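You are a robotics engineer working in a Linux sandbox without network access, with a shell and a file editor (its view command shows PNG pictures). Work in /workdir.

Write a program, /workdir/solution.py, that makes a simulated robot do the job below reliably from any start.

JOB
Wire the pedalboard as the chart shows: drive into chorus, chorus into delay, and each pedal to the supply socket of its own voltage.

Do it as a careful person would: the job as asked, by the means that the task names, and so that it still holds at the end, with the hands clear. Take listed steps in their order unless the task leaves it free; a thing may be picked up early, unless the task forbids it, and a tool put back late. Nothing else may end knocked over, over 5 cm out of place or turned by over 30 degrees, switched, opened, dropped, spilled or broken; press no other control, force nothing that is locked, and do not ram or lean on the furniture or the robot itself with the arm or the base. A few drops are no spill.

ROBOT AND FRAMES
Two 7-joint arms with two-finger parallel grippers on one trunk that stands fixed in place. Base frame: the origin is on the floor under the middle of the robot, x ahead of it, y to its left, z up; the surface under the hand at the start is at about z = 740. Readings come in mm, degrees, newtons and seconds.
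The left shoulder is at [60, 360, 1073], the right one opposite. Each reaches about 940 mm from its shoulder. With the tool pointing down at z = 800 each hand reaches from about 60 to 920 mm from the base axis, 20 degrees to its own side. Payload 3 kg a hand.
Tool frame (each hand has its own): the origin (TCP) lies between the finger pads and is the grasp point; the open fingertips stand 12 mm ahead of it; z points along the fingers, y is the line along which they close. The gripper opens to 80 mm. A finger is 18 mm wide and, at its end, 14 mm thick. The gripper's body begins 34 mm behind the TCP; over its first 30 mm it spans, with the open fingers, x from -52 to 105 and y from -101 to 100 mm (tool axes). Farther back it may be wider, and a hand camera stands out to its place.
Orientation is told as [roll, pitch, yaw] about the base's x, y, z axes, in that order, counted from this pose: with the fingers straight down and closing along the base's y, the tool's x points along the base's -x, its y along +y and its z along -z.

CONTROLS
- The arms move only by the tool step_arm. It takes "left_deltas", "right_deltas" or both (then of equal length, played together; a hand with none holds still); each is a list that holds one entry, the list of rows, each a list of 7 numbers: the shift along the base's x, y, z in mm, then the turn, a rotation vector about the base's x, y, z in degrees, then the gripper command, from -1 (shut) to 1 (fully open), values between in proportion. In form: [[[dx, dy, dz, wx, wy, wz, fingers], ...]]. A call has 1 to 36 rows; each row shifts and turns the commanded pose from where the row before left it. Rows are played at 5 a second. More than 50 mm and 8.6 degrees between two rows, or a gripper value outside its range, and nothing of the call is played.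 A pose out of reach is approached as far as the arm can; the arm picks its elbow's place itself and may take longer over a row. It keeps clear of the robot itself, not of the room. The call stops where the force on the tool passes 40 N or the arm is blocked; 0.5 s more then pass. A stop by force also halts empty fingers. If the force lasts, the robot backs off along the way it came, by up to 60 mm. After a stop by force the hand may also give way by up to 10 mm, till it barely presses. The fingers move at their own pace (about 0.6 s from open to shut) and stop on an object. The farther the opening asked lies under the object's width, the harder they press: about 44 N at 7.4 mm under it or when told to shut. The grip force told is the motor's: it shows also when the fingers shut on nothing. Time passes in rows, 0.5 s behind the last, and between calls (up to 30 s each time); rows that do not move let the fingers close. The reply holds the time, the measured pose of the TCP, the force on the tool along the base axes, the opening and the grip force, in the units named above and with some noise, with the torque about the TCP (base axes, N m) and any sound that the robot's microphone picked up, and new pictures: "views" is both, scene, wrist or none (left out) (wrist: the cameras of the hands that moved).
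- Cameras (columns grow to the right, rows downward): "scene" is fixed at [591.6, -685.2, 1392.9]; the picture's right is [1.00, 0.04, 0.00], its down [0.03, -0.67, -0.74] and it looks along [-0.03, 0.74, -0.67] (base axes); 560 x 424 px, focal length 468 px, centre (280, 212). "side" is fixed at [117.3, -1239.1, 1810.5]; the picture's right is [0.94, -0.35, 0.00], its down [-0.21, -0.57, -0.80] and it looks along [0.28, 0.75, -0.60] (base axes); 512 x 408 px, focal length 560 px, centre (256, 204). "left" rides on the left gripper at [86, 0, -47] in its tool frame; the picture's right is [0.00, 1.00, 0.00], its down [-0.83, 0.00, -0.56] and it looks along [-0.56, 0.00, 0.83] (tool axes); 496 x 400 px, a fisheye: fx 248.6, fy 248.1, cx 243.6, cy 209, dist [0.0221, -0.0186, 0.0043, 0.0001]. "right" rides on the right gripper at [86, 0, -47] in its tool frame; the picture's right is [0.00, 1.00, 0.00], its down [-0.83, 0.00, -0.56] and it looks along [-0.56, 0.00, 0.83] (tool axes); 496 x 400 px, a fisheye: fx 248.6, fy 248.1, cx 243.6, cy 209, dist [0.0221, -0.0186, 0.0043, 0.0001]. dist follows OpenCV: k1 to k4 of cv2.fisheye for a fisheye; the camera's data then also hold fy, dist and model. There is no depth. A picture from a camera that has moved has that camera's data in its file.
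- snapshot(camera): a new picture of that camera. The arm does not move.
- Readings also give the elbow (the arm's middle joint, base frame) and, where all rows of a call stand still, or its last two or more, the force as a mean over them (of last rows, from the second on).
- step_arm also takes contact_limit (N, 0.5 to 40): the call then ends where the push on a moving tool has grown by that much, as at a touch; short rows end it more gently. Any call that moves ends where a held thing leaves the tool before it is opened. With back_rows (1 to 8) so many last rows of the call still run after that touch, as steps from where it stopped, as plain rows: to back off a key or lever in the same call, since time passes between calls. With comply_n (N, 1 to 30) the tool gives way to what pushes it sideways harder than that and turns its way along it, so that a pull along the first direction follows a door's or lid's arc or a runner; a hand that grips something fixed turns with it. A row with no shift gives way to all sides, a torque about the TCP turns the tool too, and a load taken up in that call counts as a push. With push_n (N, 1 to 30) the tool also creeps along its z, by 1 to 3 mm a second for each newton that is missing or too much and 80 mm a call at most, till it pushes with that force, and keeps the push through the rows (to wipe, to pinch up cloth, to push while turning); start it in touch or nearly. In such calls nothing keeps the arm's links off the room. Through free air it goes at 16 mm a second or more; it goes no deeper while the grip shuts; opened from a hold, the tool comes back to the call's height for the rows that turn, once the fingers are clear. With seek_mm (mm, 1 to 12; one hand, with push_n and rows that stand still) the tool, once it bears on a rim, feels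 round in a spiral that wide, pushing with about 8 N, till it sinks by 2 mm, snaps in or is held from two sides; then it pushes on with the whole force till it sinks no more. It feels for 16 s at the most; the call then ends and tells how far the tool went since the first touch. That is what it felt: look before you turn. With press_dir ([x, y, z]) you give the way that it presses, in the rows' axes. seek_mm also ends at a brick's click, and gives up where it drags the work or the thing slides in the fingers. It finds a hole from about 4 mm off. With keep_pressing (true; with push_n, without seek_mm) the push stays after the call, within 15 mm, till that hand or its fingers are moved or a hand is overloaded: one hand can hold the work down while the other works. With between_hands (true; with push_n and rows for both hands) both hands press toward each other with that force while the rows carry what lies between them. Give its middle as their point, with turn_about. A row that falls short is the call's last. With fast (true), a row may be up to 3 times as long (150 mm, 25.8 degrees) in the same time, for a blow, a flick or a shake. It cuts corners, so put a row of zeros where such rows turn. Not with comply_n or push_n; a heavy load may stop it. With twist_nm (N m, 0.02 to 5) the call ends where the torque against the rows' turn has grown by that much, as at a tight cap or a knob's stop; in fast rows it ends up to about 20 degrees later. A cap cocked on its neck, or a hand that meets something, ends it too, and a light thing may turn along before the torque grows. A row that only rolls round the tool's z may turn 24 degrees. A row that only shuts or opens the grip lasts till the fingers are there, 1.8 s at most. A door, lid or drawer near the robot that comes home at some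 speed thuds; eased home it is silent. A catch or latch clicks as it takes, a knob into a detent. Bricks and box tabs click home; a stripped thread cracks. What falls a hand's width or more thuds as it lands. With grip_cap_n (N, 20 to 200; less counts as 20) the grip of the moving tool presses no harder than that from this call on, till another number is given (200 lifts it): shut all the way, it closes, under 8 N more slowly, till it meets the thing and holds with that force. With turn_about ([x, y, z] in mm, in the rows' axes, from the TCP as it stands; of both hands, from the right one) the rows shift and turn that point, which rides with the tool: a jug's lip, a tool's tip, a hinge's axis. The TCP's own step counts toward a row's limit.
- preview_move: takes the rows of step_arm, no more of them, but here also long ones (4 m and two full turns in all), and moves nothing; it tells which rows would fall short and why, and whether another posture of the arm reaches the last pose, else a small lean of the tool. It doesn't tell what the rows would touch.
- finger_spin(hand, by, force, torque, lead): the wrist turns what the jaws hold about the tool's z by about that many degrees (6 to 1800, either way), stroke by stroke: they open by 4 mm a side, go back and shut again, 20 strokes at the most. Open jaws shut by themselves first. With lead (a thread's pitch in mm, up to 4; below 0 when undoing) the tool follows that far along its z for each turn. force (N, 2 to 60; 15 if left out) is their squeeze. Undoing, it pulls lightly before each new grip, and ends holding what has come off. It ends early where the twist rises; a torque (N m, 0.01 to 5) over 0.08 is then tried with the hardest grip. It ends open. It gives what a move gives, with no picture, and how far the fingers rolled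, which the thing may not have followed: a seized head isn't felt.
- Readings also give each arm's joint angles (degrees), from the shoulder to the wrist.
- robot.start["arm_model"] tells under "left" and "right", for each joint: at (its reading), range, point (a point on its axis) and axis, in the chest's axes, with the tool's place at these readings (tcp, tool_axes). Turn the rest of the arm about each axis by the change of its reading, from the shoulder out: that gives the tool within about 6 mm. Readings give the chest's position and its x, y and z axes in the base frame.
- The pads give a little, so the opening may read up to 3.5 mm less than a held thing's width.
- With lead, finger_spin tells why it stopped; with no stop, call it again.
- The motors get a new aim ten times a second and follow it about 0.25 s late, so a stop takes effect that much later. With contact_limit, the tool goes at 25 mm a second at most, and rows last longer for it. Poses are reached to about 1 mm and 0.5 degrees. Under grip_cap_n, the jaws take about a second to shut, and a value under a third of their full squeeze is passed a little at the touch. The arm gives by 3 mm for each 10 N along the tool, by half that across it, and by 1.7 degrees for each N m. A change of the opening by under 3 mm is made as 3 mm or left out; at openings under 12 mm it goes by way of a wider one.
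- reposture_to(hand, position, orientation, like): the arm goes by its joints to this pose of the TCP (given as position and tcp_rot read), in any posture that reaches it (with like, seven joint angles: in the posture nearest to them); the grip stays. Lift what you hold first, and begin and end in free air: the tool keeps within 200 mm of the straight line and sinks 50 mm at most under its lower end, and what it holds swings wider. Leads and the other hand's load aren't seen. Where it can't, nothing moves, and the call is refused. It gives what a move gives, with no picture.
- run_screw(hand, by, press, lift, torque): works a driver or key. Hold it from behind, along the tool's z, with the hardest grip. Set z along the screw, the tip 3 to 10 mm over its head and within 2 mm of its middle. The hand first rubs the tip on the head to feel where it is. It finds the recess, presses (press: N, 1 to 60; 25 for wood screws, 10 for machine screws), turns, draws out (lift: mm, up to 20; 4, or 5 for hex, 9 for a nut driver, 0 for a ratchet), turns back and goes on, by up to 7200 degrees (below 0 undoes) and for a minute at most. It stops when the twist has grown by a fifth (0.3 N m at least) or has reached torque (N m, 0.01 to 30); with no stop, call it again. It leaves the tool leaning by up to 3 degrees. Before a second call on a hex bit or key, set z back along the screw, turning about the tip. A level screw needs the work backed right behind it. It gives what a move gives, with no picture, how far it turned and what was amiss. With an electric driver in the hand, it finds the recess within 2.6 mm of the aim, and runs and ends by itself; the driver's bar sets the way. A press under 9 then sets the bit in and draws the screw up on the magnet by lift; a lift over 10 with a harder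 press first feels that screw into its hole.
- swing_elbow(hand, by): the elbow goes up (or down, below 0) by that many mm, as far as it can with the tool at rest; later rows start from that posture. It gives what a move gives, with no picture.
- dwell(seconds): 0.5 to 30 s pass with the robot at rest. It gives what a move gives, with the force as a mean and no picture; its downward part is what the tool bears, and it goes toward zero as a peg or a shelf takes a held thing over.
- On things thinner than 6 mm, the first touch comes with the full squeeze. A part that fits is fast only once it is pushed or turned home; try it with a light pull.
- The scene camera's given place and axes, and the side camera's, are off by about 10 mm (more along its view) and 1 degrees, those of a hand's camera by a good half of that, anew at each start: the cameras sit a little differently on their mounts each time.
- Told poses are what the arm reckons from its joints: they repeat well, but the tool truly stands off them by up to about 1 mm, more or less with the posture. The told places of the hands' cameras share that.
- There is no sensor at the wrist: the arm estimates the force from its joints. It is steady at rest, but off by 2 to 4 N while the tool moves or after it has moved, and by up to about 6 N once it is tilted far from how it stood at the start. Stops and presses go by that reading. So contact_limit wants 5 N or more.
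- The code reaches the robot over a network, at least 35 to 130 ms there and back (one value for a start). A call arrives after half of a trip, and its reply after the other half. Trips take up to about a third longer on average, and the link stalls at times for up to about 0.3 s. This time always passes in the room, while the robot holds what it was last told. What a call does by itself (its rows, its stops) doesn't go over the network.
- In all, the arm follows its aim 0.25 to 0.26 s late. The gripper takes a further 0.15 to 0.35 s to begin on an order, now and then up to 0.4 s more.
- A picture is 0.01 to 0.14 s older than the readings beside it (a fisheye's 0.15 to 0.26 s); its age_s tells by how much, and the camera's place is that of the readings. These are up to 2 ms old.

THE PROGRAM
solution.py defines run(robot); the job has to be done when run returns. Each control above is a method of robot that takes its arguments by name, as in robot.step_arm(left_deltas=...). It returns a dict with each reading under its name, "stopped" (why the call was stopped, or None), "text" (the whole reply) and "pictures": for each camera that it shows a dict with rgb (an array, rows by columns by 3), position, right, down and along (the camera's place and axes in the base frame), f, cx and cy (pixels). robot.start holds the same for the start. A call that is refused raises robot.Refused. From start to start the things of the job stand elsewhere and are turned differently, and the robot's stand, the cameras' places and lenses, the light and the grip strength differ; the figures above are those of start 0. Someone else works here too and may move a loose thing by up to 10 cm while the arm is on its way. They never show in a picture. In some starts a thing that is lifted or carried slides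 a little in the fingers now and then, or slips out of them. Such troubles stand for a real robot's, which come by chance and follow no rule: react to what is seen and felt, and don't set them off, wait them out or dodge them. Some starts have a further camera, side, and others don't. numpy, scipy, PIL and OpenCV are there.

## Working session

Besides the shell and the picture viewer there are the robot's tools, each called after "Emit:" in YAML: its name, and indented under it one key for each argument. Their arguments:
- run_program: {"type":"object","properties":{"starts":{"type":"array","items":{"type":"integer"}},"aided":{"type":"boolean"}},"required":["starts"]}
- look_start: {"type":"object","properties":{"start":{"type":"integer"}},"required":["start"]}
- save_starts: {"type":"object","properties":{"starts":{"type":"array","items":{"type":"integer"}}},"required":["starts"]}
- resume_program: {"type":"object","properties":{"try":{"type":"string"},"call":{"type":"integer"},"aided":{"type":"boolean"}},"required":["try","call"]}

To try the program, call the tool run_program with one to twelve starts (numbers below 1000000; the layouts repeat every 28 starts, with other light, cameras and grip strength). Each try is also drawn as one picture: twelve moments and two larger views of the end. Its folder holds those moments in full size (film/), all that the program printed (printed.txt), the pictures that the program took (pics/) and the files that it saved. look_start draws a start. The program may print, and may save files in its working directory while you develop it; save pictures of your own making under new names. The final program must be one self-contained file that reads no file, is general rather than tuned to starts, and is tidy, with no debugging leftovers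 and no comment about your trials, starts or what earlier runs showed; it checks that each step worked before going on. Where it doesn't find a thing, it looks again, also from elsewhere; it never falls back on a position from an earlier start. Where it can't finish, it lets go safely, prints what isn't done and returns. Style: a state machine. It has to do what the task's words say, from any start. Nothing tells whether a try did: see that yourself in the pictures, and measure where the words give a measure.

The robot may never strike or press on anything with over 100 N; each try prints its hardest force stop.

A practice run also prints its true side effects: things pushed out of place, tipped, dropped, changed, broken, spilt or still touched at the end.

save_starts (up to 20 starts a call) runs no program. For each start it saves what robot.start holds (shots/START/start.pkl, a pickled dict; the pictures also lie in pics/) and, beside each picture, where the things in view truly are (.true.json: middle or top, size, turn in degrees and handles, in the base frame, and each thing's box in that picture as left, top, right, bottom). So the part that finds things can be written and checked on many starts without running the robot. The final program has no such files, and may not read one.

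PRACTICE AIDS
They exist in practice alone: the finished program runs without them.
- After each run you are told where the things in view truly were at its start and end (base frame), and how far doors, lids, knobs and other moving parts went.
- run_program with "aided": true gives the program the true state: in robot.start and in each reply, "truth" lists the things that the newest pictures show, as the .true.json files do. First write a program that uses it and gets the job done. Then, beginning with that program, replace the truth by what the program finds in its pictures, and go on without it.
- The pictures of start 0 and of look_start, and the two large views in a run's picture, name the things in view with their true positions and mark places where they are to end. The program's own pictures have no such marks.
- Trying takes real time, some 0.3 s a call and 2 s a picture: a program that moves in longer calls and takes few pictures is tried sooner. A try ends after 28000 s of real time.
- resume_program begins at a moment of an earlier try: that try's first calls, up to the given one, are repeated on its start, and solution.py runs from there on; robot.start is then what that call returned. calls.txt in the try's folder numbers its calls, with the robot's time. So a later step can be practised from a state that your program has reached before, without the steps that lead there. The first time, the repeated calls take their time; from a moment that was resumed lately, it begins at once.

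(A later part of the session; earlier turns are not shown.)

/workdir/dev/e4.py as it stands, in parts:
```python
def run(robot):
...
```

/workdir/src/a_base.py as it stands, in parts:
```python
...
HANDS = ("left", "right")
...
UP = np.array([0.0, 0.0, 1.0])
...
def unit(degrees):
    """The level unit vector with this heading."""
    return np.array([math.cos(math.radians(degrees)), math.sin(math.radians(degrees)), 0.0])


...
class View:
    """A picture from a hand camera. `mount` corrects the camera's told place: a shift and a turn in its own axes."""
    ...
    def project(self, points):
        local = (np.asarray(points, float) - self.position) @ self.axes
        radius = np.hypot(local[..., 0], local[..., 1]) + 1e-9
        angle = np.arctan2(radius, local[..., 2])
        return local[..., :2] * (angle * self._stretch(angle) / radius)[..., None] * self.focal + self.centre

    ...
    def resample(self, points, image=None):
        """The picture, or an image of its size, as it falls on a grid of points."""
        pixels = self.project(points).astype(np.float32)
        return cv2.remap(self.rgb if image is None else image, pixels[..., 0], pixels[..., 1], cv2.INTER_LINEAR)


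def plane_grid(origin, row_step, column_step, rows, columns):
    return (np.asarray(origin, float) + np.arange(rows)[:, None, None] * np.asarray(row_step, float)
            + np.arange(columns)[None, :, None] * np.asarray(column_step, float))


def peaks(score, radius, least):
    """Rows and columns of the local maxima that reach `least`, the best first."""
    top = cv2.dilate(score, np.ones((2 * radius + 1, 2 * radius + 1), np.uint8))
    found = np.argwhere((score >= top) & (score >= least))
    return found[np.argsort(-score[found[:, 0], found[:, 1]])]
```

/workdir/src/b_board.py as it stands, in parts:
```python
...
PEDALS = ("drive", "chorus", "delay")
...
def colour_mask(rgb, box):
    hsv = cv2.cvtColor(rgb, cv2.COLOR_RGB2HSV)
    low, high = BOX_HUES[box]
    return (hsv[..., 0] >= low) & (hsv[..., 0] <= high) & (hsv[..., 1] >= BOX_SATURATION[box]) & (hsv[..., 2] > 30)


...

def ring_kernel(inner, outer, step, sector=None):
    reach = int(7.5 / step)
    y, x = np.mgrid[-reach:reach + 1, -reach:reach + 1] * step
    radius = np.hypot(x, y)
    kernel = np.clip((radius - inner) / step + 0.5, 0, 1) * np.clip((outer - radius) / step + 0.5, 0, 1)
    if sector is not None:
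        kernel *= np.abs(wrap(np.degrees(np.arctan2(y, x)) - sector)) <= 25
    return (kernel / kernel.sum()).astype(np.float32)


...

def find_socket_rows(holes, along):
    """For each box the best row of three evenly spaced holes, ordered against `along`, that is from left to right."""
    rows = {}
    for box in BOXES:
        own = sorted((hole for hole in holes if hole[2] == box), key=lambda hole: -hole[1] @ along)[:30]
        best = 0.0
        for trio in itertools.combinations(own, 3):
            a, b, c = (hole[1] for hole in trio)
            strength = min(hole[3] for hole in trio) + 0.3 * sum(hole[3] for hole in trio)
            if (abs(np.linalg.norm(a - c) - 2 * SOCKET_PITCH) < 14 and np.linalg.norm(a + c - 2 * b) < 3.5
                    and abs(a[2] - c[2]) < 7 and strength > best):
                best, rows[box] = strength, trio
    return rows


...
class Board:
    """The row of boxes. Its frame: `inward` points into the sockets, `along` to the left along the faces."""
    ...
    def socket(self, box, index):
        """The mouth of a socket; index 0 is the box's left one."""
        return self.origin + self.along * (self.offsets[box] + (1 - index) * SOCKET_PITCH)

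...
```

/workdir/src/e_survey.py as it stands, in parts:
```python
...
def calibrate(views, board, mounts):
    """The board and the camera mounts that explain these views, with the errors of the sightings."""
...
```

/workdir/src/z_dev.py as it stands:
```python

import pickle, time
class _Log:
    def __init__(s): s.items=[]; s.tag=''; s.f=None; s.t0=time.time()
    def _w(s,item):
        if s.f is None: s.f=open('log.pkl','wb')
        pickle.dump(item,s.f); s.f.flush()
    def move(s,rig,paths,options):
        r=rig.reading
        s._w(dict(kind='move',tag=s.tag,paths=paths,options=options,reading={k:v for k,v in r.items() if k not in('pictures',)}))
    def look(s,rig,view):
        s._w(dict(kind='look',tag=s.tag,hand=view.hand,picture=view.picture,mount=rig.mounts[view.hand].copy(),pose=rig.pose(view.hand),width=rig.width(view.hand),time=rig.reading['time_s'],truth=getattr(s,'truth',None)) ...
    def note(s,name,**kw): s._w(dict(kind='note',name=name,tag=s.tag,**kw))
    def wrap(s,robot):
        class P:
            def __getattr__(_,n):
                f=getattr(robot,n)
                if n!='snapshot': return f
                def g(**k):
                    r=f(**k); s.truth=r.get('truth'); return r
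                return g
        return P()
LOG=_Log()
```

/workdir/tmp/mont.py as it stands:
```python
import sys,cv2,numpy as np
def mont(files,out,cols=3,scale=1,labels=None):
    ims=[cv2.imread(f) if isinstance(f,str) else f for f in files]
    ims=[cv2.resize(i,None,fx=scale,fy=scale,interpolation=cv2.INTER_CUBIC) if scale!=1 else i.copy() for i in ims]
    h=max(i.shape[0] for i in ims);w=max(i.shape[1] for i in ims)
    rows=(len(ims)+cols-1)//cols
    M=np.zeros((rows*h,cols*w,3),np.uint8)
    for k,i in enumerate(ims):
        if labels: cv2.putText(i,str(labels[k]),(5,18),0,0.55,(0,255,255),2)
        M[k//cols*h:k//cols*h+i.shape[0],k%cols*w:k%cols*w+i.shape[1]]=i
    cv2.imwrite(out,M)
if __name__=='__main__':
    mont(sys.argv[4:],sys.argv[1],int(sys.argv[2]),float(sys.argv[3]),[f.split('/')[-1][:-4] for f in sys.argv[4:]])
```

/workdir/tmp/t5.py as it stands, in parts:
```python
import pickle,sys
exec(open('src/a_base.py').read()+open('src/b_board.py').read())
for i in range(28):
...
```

Emit:
run_program:
  starts: [4,21]
  aided: true

```text
start 4: the program ran to its end; ended at 60 s after 37 calls; force stops 0; side effects: none; picture: runs/008_start4/film.png
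truly, at the start (base frame, mm): patch lead middle [735.0, 203.0, 743.0]; patch plug middle [721.0, 329.0, 747.0], turned -173.0 degrees; patch plug middle [750.0, 78.0, 747.0], turned 7.0 degrees; patch lead middle [774.0, -223.0, 743.0]; patch plug middle [756.0, -98.0, 747.0], turned -169.0 degrees; patch plug middle [791.0, -348.0, 747.0], turned 8.0 degrees; power lead middle [595.0, 85.0, 742.0]; power plug middle [592.0, 330.0, 745.0], turned -179.0 degrees; power plug middle [598.0, -161.0, 745.0], turned -179.0 degrees; power lead middle [648.0, -66.0, 742.0]; power plug middle [656.0, 179.0, 745.0], turned 178.0 degrees; power plug middle [640.0, -312.0, 745.0], turned 178.0 degrees; power lead middle [695.0, 39.0, 742.0]; power plug middle [651.0, 279.0, 745.0], turned -167.0 degrees; power plug middle [673.0, -194.0, 745.0], turned -25.0 degrees; thumb wheel middle [616.0, -456.0, 758.0], turned -90.0 degrees
truly, at the end (base frame, mm): patch lead middle [735.0, 203.0, 743.0]; patch plug middle [721.0, 329.0, 747.0], turned -173.0 degrees; patch plug middle [750.0, 78.0, 747.0], turned 7.0 degrees; patch lead middle [774.0, -223.0, 743.0]; patch plug middle [756.0, -98.0, 747.0], turned -169.0 degrees; patch plug middle [791.0, -348.0, 747.0], turned 8.0 degrees; power lead middle [595.0, 85.0, 742.0]; power plug middle [592.0, 330.0, 745.0], turned -179.0 degrees; power plug middle [598.0, -161.0, 745.0], turned -179.0 degrees; power lead middle [648.0, -66.0, 742.0]; power plug middle [656.0, 179.0, 745.0], turned 178.0 degrees; power plug middle [640.0, -312.0, 745.0], turned 178.0 degrees; power lead middle [695.0, 39.0, 742.0]; power plug middle [651.0, 279.0, 745.0], turned -167.0 degrees; power plug middle [673.0, -194.0, 745.0], turned -25.0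 degrees; wiring chart middle [1027.0, -29.0, 873.0], turned -92.0 degrees
[780.1  15.6 776.5] -0.07 [ 200.1   82.1  -35.8 -169.5] 108 0.22 0.37 cpu 23.7 real 123

start 21: the program ran to its end; ended at 57 s after 37 calls; force stops 0; side effects: none; picture: runs/008_start21/film.png
truly, at the start (base frame, mm): patch lead middle [633.0, 175.0, 745.0]; patch plug middle [603.0, 298.0, 747.0], turned 15.0 degrees; patch plug middle [648.0, 50.0, 747.0], turned -173.0 degrees; patch lead middle [636.0, -256.0, 743.0]; patch plug middle [632.0, -130.0, 747.0], turned -178.0 degrees; patch plug middle [643.0, -382.0, 747.0], turned 3.0 degrees; power lead middle [567.0, -150.0, 742.0]; power plug middle [605.0, 92.0, 745.0], turned 170.0 degrees; power plug middle [524.0, -392.0, 745.0], turned 169.0 degrees; power lead middle [500.0, -51.0, 742.0]; power plug middle [491.0, 189.0, 745.0], turned -169.0 degrees; power plug middle [408.0, -258.0, 745.0], turned -51.0 degrees; power lead middle [667.0, -11.0, 742.0]; power plug middle [689.0, 234.0, 746.0], turned 14.0 degrees; power plug middle [654.0, -256.0, 745.0], turned -179.0 degrees; thumb wheel middle [516.0, -506.0, 758.0], turned -90.0 degrees
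truly, at the end (base frame, mm): patch lead middle [633.0, 175.0, 745.0]; patch plug middle [603.0, 298.0, 747.0], turned 15.0 degrees; patch plug middle [648.0, 50.0, 747.0], turned -173.0 degrees; patch lead middle [636.0, -256.0, 743.0]; patch plug middle [632.0, -130.0, 747.0], turned -178.0 degrees; patch plug middle [643.0, -382.0, 747.0], turned 3.0 degrees; power lead middle [567.0, -150.0, 742.0]; power plug middle [605.0, 92.0, 745.0], turned 170.0 degrees; power plug middle [524.0, -392.0, 745.0], turned 169.0 degrees; power lead middle [500.0, -51.0, 742.0]; power plug middle [491.0, 189.0, 745.0], turned -169.0 degrees; power plug middle [408.0, -258.0, 745.0], turned -51.0 degrees; power lead middle [667.0, -11.0, 742.0]; power plug middle [689.0, 234.0, 746.0], turned 14.0 degrees; power plug middle [654.0, -256.0, 745.0], turned -179.0 degrees; wiring chart middle [927.0, -46.0, 873.0], turned -92.0 degrees
[679.1 -29.9 776.8] -0.12 [ 150.7   32.5  -85.6 -219.5] 113 0.24 0.54 cpu 23.4 real 121
```

```bash
cd /workdir; cat > dev/off.py <<'E'
import pickle,sys,glob,os
sys.path.insert(0,'/workdir/tmp')
from mont import mont
exec(''.join(open(f).read() for f in sorted(glob.glob('/workdir/src/[a-y]_*.py'))))
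def load(run):
    f=open(f'/workdir/runs/{run}/log.pkl','rb'); out=[]
    while True:
        try: out.append(pickle.load(f))
        except (EOFError,pickle.UnpicklingError): return out
def note(L,name): return [e for e in L if e['kind']=='note' and e['name']==name]
def getboard(L,name='board'):
    n=note(L,name)[0]; b=n['board']; return Board(b['origin'],b['yaw'],b['offsets']), n.get('mounts')
def views(L,tags=None,mounts=None):
    out=[]
    for e in L:
        if e['kind']=='look' and (tags is None or any(e['tag'].startswith(t) for t in tags)):
            v=View(e['hand'],e['picture'],e['mount'] if mounts is None else mounts[e['hand']]); v.e=e; v.opening=e['width']; out.append(v)
    return out
E
cat > tmp/t6.py <<'E'
exec(open('dev/off.py').read())
import cProfile,pstats
L=load('008_start21'); b,_=getboard(L,'first'); V=views(L,['first','calib'])
cProfile.run('r=calibrate(V,b,{h:np.zeros(6) for h in HANDS})','tmp/p')
pstats.Stats('tmp/p').sort_stats('tottime').print_stats(5)
print(r[1]); print(vars(r[0]))
mont([v.rgb[...,::-1] for v in views(L)],'tmp/a.png',6,0.66)
E
python3 tmp/t6.py | grep -v '^$'; cat runs/008_start21/calls.txt | tr '\n' ' '
```

```text
Fri Dec 25 08:22:47 2026    tmp/p
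         90635 function calls (90569 primitive calls) in 24.837 seconds
   Ordered by: internal time
   List reduced from 241 to 5 due to restriction <5>
   ncalls  tottime  percall  cumtime  percall filename:lineno(function)
      560   21.773    0.039   21.773    0.039 {filter2D}
     7354    0.909    0.000    1.203    0.000 <string>:63(project)
     1908    0.485    0.000    0.485    0.000 {method 'reduce' of 'numpy.ufunc' objects}
     7624    0.293    0.000    0.293    0.000 <string>:59(_stretch)
       40    0.227    0.006    0.227    0.006 {remap}
{'left': array([ 0.34838158, -1.65263374, -0.43210321,  0.73827994,  0.49261196,
        0.25577017]), 'right': array([-0.4432301 , -0.25501556, -4.17096378,  0.34794823, -0.61661529,
        0.06384249])}
{'origin': array([679.12690485, -29.90689834, 776.77252442]), 'yaw': -0.11667773656368596, 'offsets': {'drive': np.float64(180.6167357427112), 'chorus': np.float64(62.45128226268206), 'delay': np.float64(-55.65773035433087), 'supply': np.float64(-189.61144783027342)}, 'inward': array([ 0.99999793, -0.00203641,  0.        ]), 'along': array([0.00203641, 0.99999793, 0.        ])}
1 2.4 s step_arm 2 2.5 s snapshot 3 2.5 s snapshot 4 5.6 s step_arm 5 5.6 s snapshot 6 5.7 s snapshot 7 8.3 s step_arm 8 8.3 s snapshot 9 8.4 s snapshot 10 11.9 s step_arm 11 12.0 s snapshot 12 12.0 s snapshot 13 14.8 s step_arm 14 14.9 s snapshot 15 14.9 s snapshot 16 17.1 s step_arm 17 17.2 s snapshot 18 17.2 s snapshot 19 19.8 s step_arm 20 19.9 s snapshot 21 19.9 s snapshot 22 22.1 s step_arm 23 22.1 s snapshot 24 22.2 s snapshot 25 24.0 s step_arm 26 24.0 s snapshot 27 24.1 s snapshot 28 25.9 s step_arm 29 25.9 s snapshot 30 28.1 s step_arm 31 28.2 s snapshot 32 54.2 s step_arm 33 54.3 s snapshot 34 54.3 s snapshot 35 56.9 s step_arm 36 57.0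 s snapshot 37 57.0 s snapshot 
```

View /workdir/tmp/a.png

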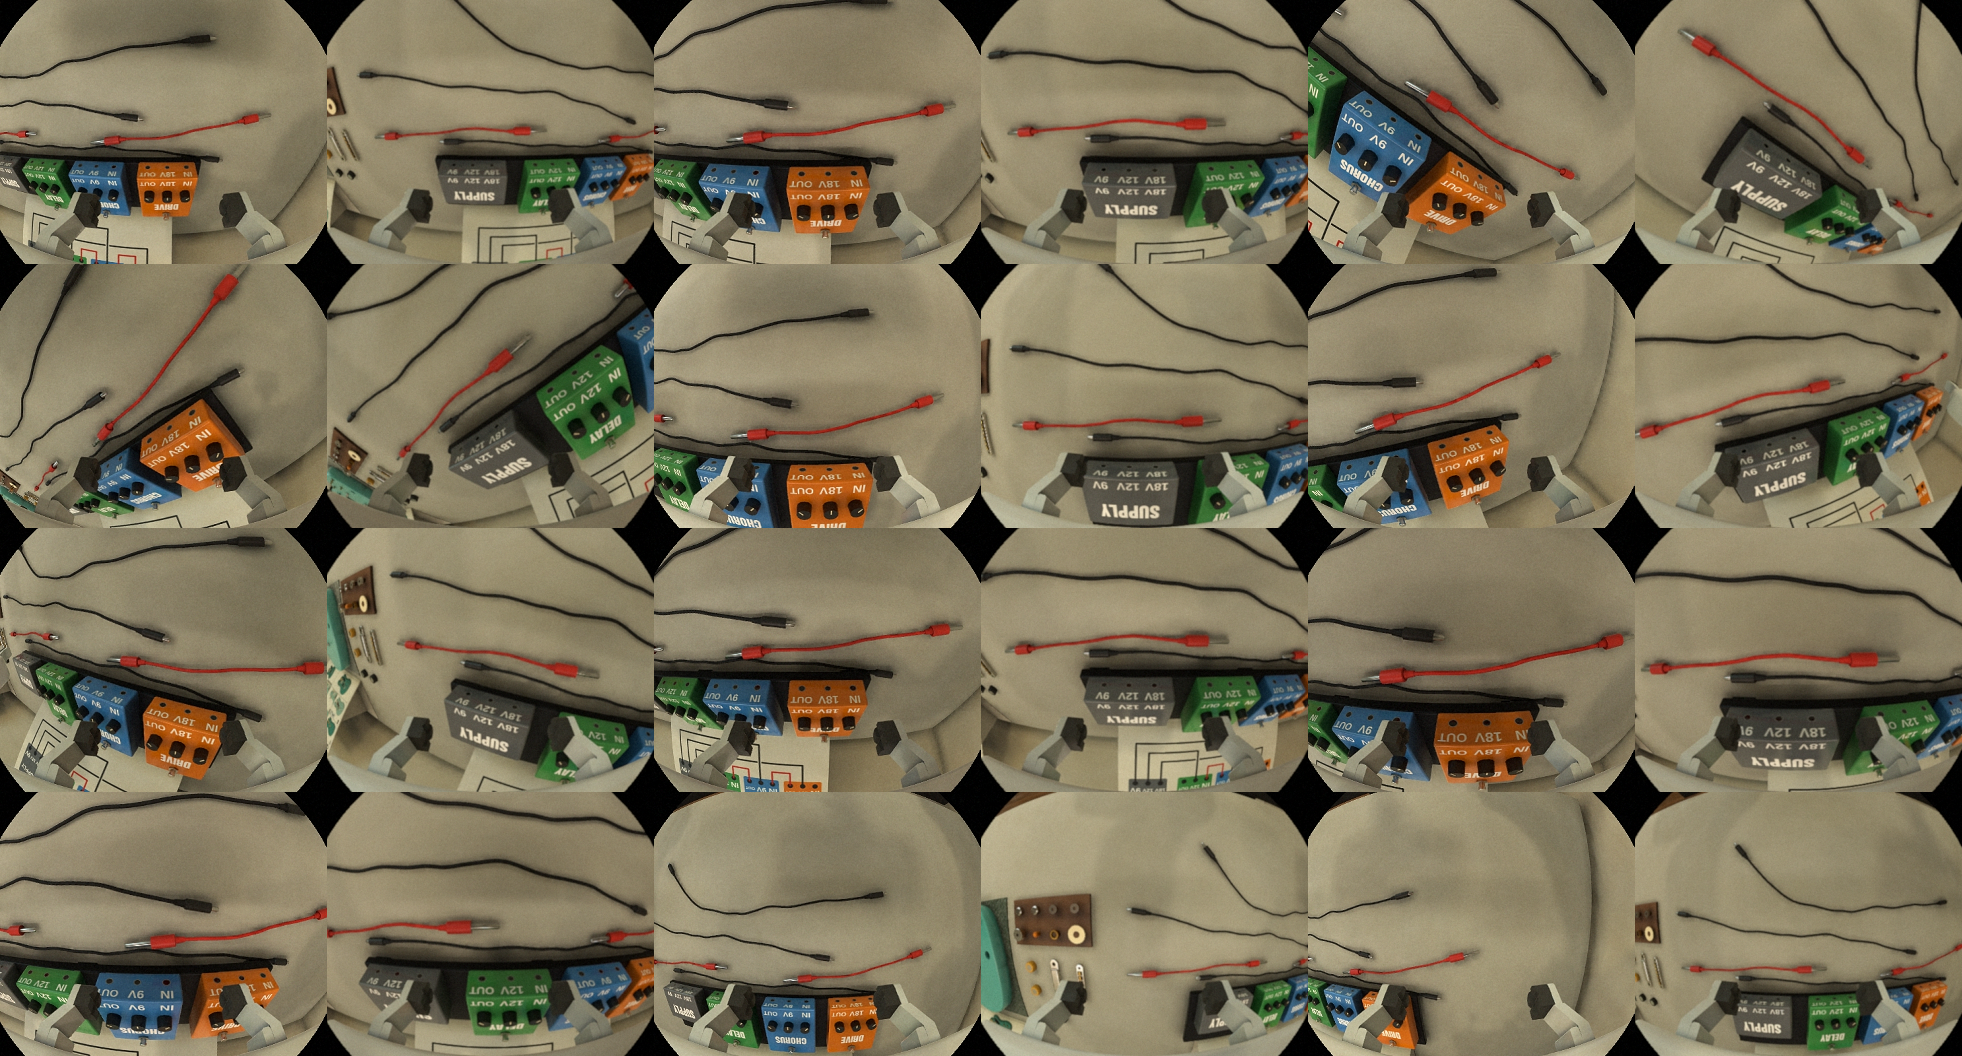

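```bash
cd /workdir; python3 - <<'E'
s=open('src/b_board.py').read()
a=s.index('def ring_kernel'); b=s.index('def find_socket_rows')
s=s[:a]+'''def ring_kernel(inner, outer, step):
    reach = int(7.0 / step)
    radius = np.hypot(*np.mgrid[-reach:reach + 1, -reach:reach + 1]) * step
    kernel = np.clip((radius - inner) / step + 0.5, 0, 1) * np.clip((outer - radius) / step + 0.5, 0, 1)
    return (kernel / kernel.sum()).astype(np.float32)


def find_holes(view, middle, along):
    """Dark round holes near the upright plane through `middle` along `along`: (pixel, point, box, strength) each."""
    step, margin = 0.5, 17
    nearest = middle + along * ((view.position - middle) @ along)
    grid = plane_grid(nearest - 220 * along - 36 * UP, step * UP, step * along, 144, 880)
    rgb = view.resample(grid)
    value = rgb.max(axis=2).astype(np.float32)
    core, smooth = (cv2.GaussianBlur(value, (0, 0), sigma / step) for sigma in (1.2, 0.9))
    sectors = np.array([np.roll(smooth, np.round(4.7 / step * unit(a)[:2]).astype(int), (0, 1))
                        for a in range(0, 360, 45)])
    darkest, brightest = sectors.min(axis=0), sectors.max(axis=0)
    strength = (darkest - core) / (darkest + 8) - 0.25 * (brightest - darkest) / (brightest + 8)
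    edge_kernel, around = ring_kernel(3.2, 4.2, step) - ring_kernel(-1, 2.4, step), ring_kernel(5.0, 7.0, step)
    holes = []
    for row, column in peaks(strength[margin:-margin, margin:-margin], 8, 0.07)[:40] + margin:
        near = rgb[row - 14:row + 15, column - 14:column + 15]
        shares = {box: (colour_mask(near, box) * around).sum() for box in PEDALS}
        box = max(PEDALS, key=shares.get)
        if shares[box] < 0.6:
            box = "supply"
            if (np.ptp(near, axis=2) * around).sum() > 0.45 * (darkest[row, column] + 8):
                continue
        edge = cv2.matchTemplate(value[row - 17:row + 18, column - 17:column + 18], edge_kernel, cv2.TM_CCORR)
        weight = np.maximum(edge - 0.8 * edge.max(), 0) + 1e-6
        point = (grid[row - 3:row + 4, column - 3:column + 4] * weight[..., None]).sum(axis=(0, 1)) / weight.sum()
        holes.append((view.project(point), point, box, float(strength[row, column])))
    return holes


'''+s[b:]
open('src/b_board.py','w').write(s)
E
cat > tmp/t6.py <<'E'
exec(open('dev/off.py').read())
import time
for run in ('008_start21','008_start4'):
    L=load(run); b,_=getboard(L,'first'); V=views(L,['first','calib']);t=time.time()
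    r=calibrate(V,b,{h:np.zeros(6) for h in HANDS})
    print(time.time()-t,np.round(r[1]['left'],2),np.round(r[1]['right'],2),np.round(r[0].socket('drive',1),1),len(r[2]),np.median(r[2]))
LL=pickle.load(open('runs/006_start0/log.pkl','rb'))
rep=LL[-1][1]; v=View('left',rep['pictures']['left'],np.zeros(6)); T=np.array(rep['right_position']);print(T,v.position)
ims=[]
for y in (0,95):
    g=plane_grid(T+[-130,y,130],[0,0,-.3],[.3,0,0],550,700); im=cv2.convertScaleAbs(v.resample(g)[...,::-1],alpha=1.3)
    for k in range(0,220,10): im[::3,int(k/.3) if k<210 else 0]=(0,255,255) if k!=130 else (0,0,255)
    for k in range(0,160,10): im[int(k/.3),::3]=(0,255,255) if k!=130 else (0,0,255)
    ims.append(im)
mont(ims,'tmp/a.png',2)
E
python3 tmp/t6.py
```

```text
2.38381028175354 [ 0.38 -1.67 -0.42  0.73  0.48  0.25] [-0.42 -0.21 -4.17  0.36 -0.62  0.06] [679.5 150.7 776.8] 113 0.23912236565862177
2.090637683868408 [ 4.24  3.22 19.26  0.35  0.21 -0.58] [ 2.63  3.19  4.2   0.27 -0.15  0.45] [780.3 200.1 776.5] 107 0.22014434672380456
[ 520. -168.  900.] [520.9 127.9 950.3]
```

View /workdir/tmp/a.png

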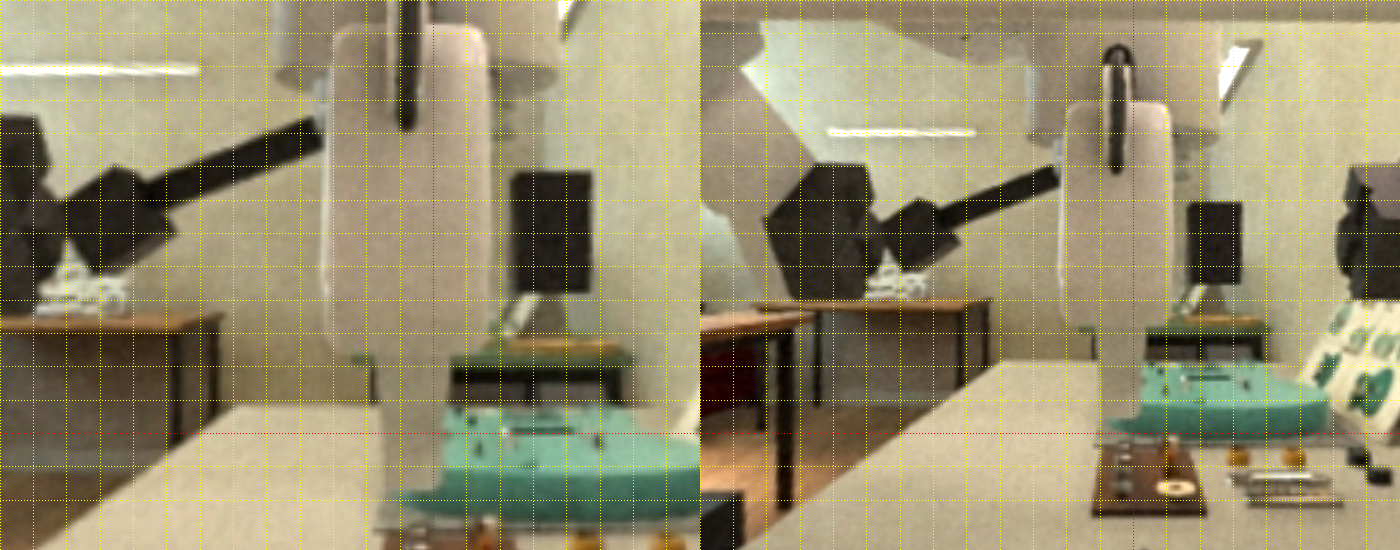

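```bash
cd /workdir
cat > dev/layouts.py <<'E'
import json,glob,numpy as np
DY=[200,250,100,300,200,150,200,200,200,250,200,200,150,250,250,250,200,250,300,250,100,150,200,200,200,300,200,250]
FX=[680,730,730,680,780,780,680,680,730,780,680,680,680,730,780,780,680,730,730,730,680,680,680,680,680,730,680,730]
def leads(i):
    best=max((json.load(open(f))['things'] for f in glob.glob(f'/workdir/shots/{i}/pics/*.true.json')),key=lambda t:sum('plug' in x['name'] for x in t))
    out=[]
    for t in best:
        if 'lead' in t['name']: out.append(dict(kind=t['name'][:5],ends=np.array(t['corners'])[:,:2],plugs=[]))
        elif 'plug' in t['name']:
            c=np.array(t['centre'][:2]); e=out[-1]['ends']; e=e[np.argmin(np.linalg.norm(e-c,axis=1))]
            out[-1]['plugs'].append((c,np.degrees(np.arctan2(*(c-e)[::-1]))))
    return out
E
cat > tmp/t7.py <<'E'
exec(open('dev/off.py').read()); exec(open('dev/layouts.py').read())
def clear(c,h,fx,dy,kind):
    u=unit(h)[:2];v=unit(h+90)[:2]; c=c+u*(0 if kind=='power' else -11)
    pts=[c+a*u+b*v for a in(-20,0,20) for b in np.linspace(-102,102,21)]+[c+a*u+b*v for a in(-106,-85,-65,30,53) for b in(-15,15)]
    P=np.array(pts); d=np.hypot(np.maximum(fx-P[:,0],0),np.maximum(np.maximum(P[:,1]-(dy+47),(dy-370-54)-P[:,1]),0))
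    F=np.array([c+a*u+b*v for a in(-9,9) for b in(-25,25)]); d2=np.hypot(np.maximum(fx-2-F[:,0],0),np.maximum(np.maximum(F[:,1]-(dy+58),(dy-370-64)-F[:,1]),0))
    return min(d.min(),d2.min())
for i in range(28):
    s=''
    for l in leads(i):
        s+=' | '+l['kind'][:2]+' '+' '.join(f"({FX[i]-c[0]:.0f},{c[1]-DY[i]+185:.0f},{h:.0f}){'' if clear(c,h,FX[i],DY[i],l['kind'])>4 else 'X'}" for c,h in sorted(l['plugs'],key=lambda p:-p[0][1]))
        if all(clear(c,h,FX[i],DY[i],l['kind'])<=4 for c,h in l['plugs']): s+=' !!!'
    print(i,s)
E
python3 tmp/t7.py
```

```text
0  | pa (-5,312,86)X (9,60,-94)X !!! | pa (42,-77,81)X (85,-325,-99) | po (228,142,99) (148,-343,-79) | po (59,358,82) (112,-131,-95) | po (29,260,90) (31,-232,-90)X
1  | pa (50,323,84) (72,72,-94)X | pa (9,-46,79)X (52,-295,-99) | po (225,194,96) (188,-296,-85) | po (127,291,90) (124,-201,-90) | po (89,307,90) (92,-184,-93)X
2  | pa (-21,301,77)X (22,54,-99)X !!! | pa (43,-69,88)X (51,-321,-92) | po (203,316,93) (197,-176,-90) | po (82,310,87) (24,-165,-95)X | po (19,127,70)X (126,-350,-101)
3  | pa (-12,320,73)X (41,74,-96)X !!! | pa (31,-7,86)X (11,-255,-79)X !!! | po (107,376,98) (34,-110,-85)X | po (148,342,90) (129,-149,-87) | po (35,180,101)X (80,-307,-90)
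4  | pa (59,314,97) (30,63,-83)X | pa (24,-113,101)X (-11,-363,-83) | po (188,315,90) (182,-176,-90) | po (124,164,87) (140,-327,-93) | po (129,264,103) (107,-209,-115)
5  | pa (0,331,86)X (13,79,-92)X !!! | pa (206,-72,142) (49,-264,-59)X | po (180,277,82) (240,-211,-98) | po (76,168,95)X (-16,-311,-76)X !!! | po (35,350,90) (13,-140,-87)X
6  | pa (-15,353,73) (58,112,-107)X | pa (44,-26,94)X (27,-278,-86)X !!! | po (89,370,76) (186,-104,-84) | po (186,234,93) (173,-257,-87) | po (159,333,93) (87,-150,-82)X
7  | pa (30,209,96)X (7,-42,-84)X !!! | pa (55,-30,101)X (11,-278,-81)X !!! | po (218,190,93) (195,-301,-87) | po (87,329,85) (140,-159,-93) | po (94,185,82)X (134,-299,-99)
8  | pa (22,335,79) (74,89,-103)X | pa (18,30,79)X (56,-218,-99)X !!! | po (169,256,87) (183,-236,-93) | po (99,352,98) (17,-133,-79)X | po (143,323,93) (105,-167,-85)X
9  | pa (13,310,88)X (22,58,-92)X !!! | pa (16,-112,83)X (57,-361,-97) | po (81,360,99) (71,-129,-82)X | po (225,192,101) (126,-289,-79) | po (107,258,79) (71,-218,-101)X
10  | pa (-6,352,84)X (24,102,-97)X !!! | pa (21,2,86)X (43,-249,-96)X !!! | po (212,118,109) (73,-352,-76) | po (198,204,101) (134,-283,-85) | po (94,182,87)X (173,-301,-101)
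11  | pa (58,335,97) (30,84,-83)X | pa (55,-79,84)X (74,-330,-94) | po (127,301,77) (230,-180,-101) | po (10,207,87)X (31,-284,-93) | po (105,221,84)X (168,-266,-98)
12  | pa (-31,376,79) (20,129,-101)X | pa (21,-111,96)X (-3,-362,-84) | po (163,231,79) (255,-251,-101) | po (141,116,93) (109,-374,-87) | po (110,269,93) (84,-222,-87)X
13  | pa (19,292,81) (59,43,-99)X | pa (32,-137,105)X (-63,-369,-61) | po (185,190,90) (192,-302,-90) | po (115,318,79) (210,-164,-107) | po (23,126,81)X (104,-358,-99)
14  | pa (-43,359,71) (27,117,-105)X | pa (53,13,99)X (11,-236,-81)X !!! | po (183,259,85) (233,-230,-96) | po (148,153,90) (146,-339,-90) | po (106,156,90)X (113,-335,-93)
15  | pa (23,338,94)X (12,86,-90)X !!! | pa (60,-111,103)X (8,-358,-79) | po (239,146,87) (139,-330,-74) | po (144,243,87) (188,-243,-104) | po (-25,339,85)X (103,-135,-104)X !!!
16  | pa (-4,353,75) (58,109,-99)X | pa (27,-63,84)X (50,-314,-94) | po (107,357,85) (188,-127,-107) | po (215,197,96) (127,-284,-79) | po (6,194,87)X (-5,-297,-82)X !!!
17  | pa (23,283,82) (59,34,-98)X | pa (35,-64,88)X (44,-316,-92) | po (219,190,96) (178,-300,-85) | po (63,321,82) (133,-166,-98) | po (27,199,73)X (77,-288,-90)
18  | pa (44,363,97) (57,113,-101)X | pa (40,-88,105)X (-30,-330,-71)X !!! | po (159,259,76) (160,-221,-101) | po (142,189,87) (194,-298,-99) | po (4,317,90)X !!!
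19  | pa (12,345,83) (43,95,-97)X | pa (15,-70,81)X (57,-318,-99) | po (161,264,81) (221,-223,-96) | po (125,182,87) (153,-309,-93) | po (81,314,90) (80,-177,-90)X
20  | pa (38,335,88) (46,83,-92)X | pa (58,-96,94)X (43,-347,-86) | po (216,277,90) (199,-214,-87) | po (176,167,82) (126,-317,-81) | po (107,313,101) (18,-171,-79)X
21  | pa (77,333,105) (32,85,-83)X | pa (48,-95,92)X (37,-347,-86) | po (75,127,81)X (156,-357,-101) | po (189,224,101) (272,-223,-143) | po (-9,269,85)X (26,-221,-90)X !!!
22  | pa (-18,370,84) (8,119,-97)X | pa (48,-128,107)X (-25,-369,-73) | po (176,141,90) (168,-351,-90) | po (71,314,85) (117,-175,-95) | po (18,162,76)X (43,-323,-84)
23  | pa (66,353,99) (23,105,-79)X | pa (20,-115,96)X (-28,-361,-73) | po (148,344,84) (202,-144,-95) | po (5,306,85)X (120,-168,-87) | po (94,245,90)X (33,-238,-85)X !!!
24  | pa (38,255,94)X (20,4,-88)X !!! | pa (71,-1,97)X (35,-251,-83)X !!! | po (199,194,90) (220,-297,-93) | po (67,132,109)X (2,-352,-90) | po (5,347,93) (126,-82,-151)
25  | pa (10,358,77) (68,113,-103)X | pa (35,-59,92)X (-12,-304,-75)X !!! | po (176,248,90) (169,-244,-90) | po (18,267,90)X (40,-220,-107)X !!! | po (117,239,90) (116,-252,-90)
26  | pa (-27,351,69) (65,117,-111)X | pa (57,-47,92)X (53,-299,-90) | po (179,187,84) (217,-303,-93) | po (123,233,85) (168,-256,-93) | po (92,217,90)X (96,-274,-93)
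27  | pa (63,277,90) (65,25,-90)X | pa (25,-71,96)X (13,-323,-88)X !!! | po (153,365,85) (206,-124,-95) | po (137,147,93) (102,-343,-87) | po (11,332,90)X (11,-159,-90)X !!!
```

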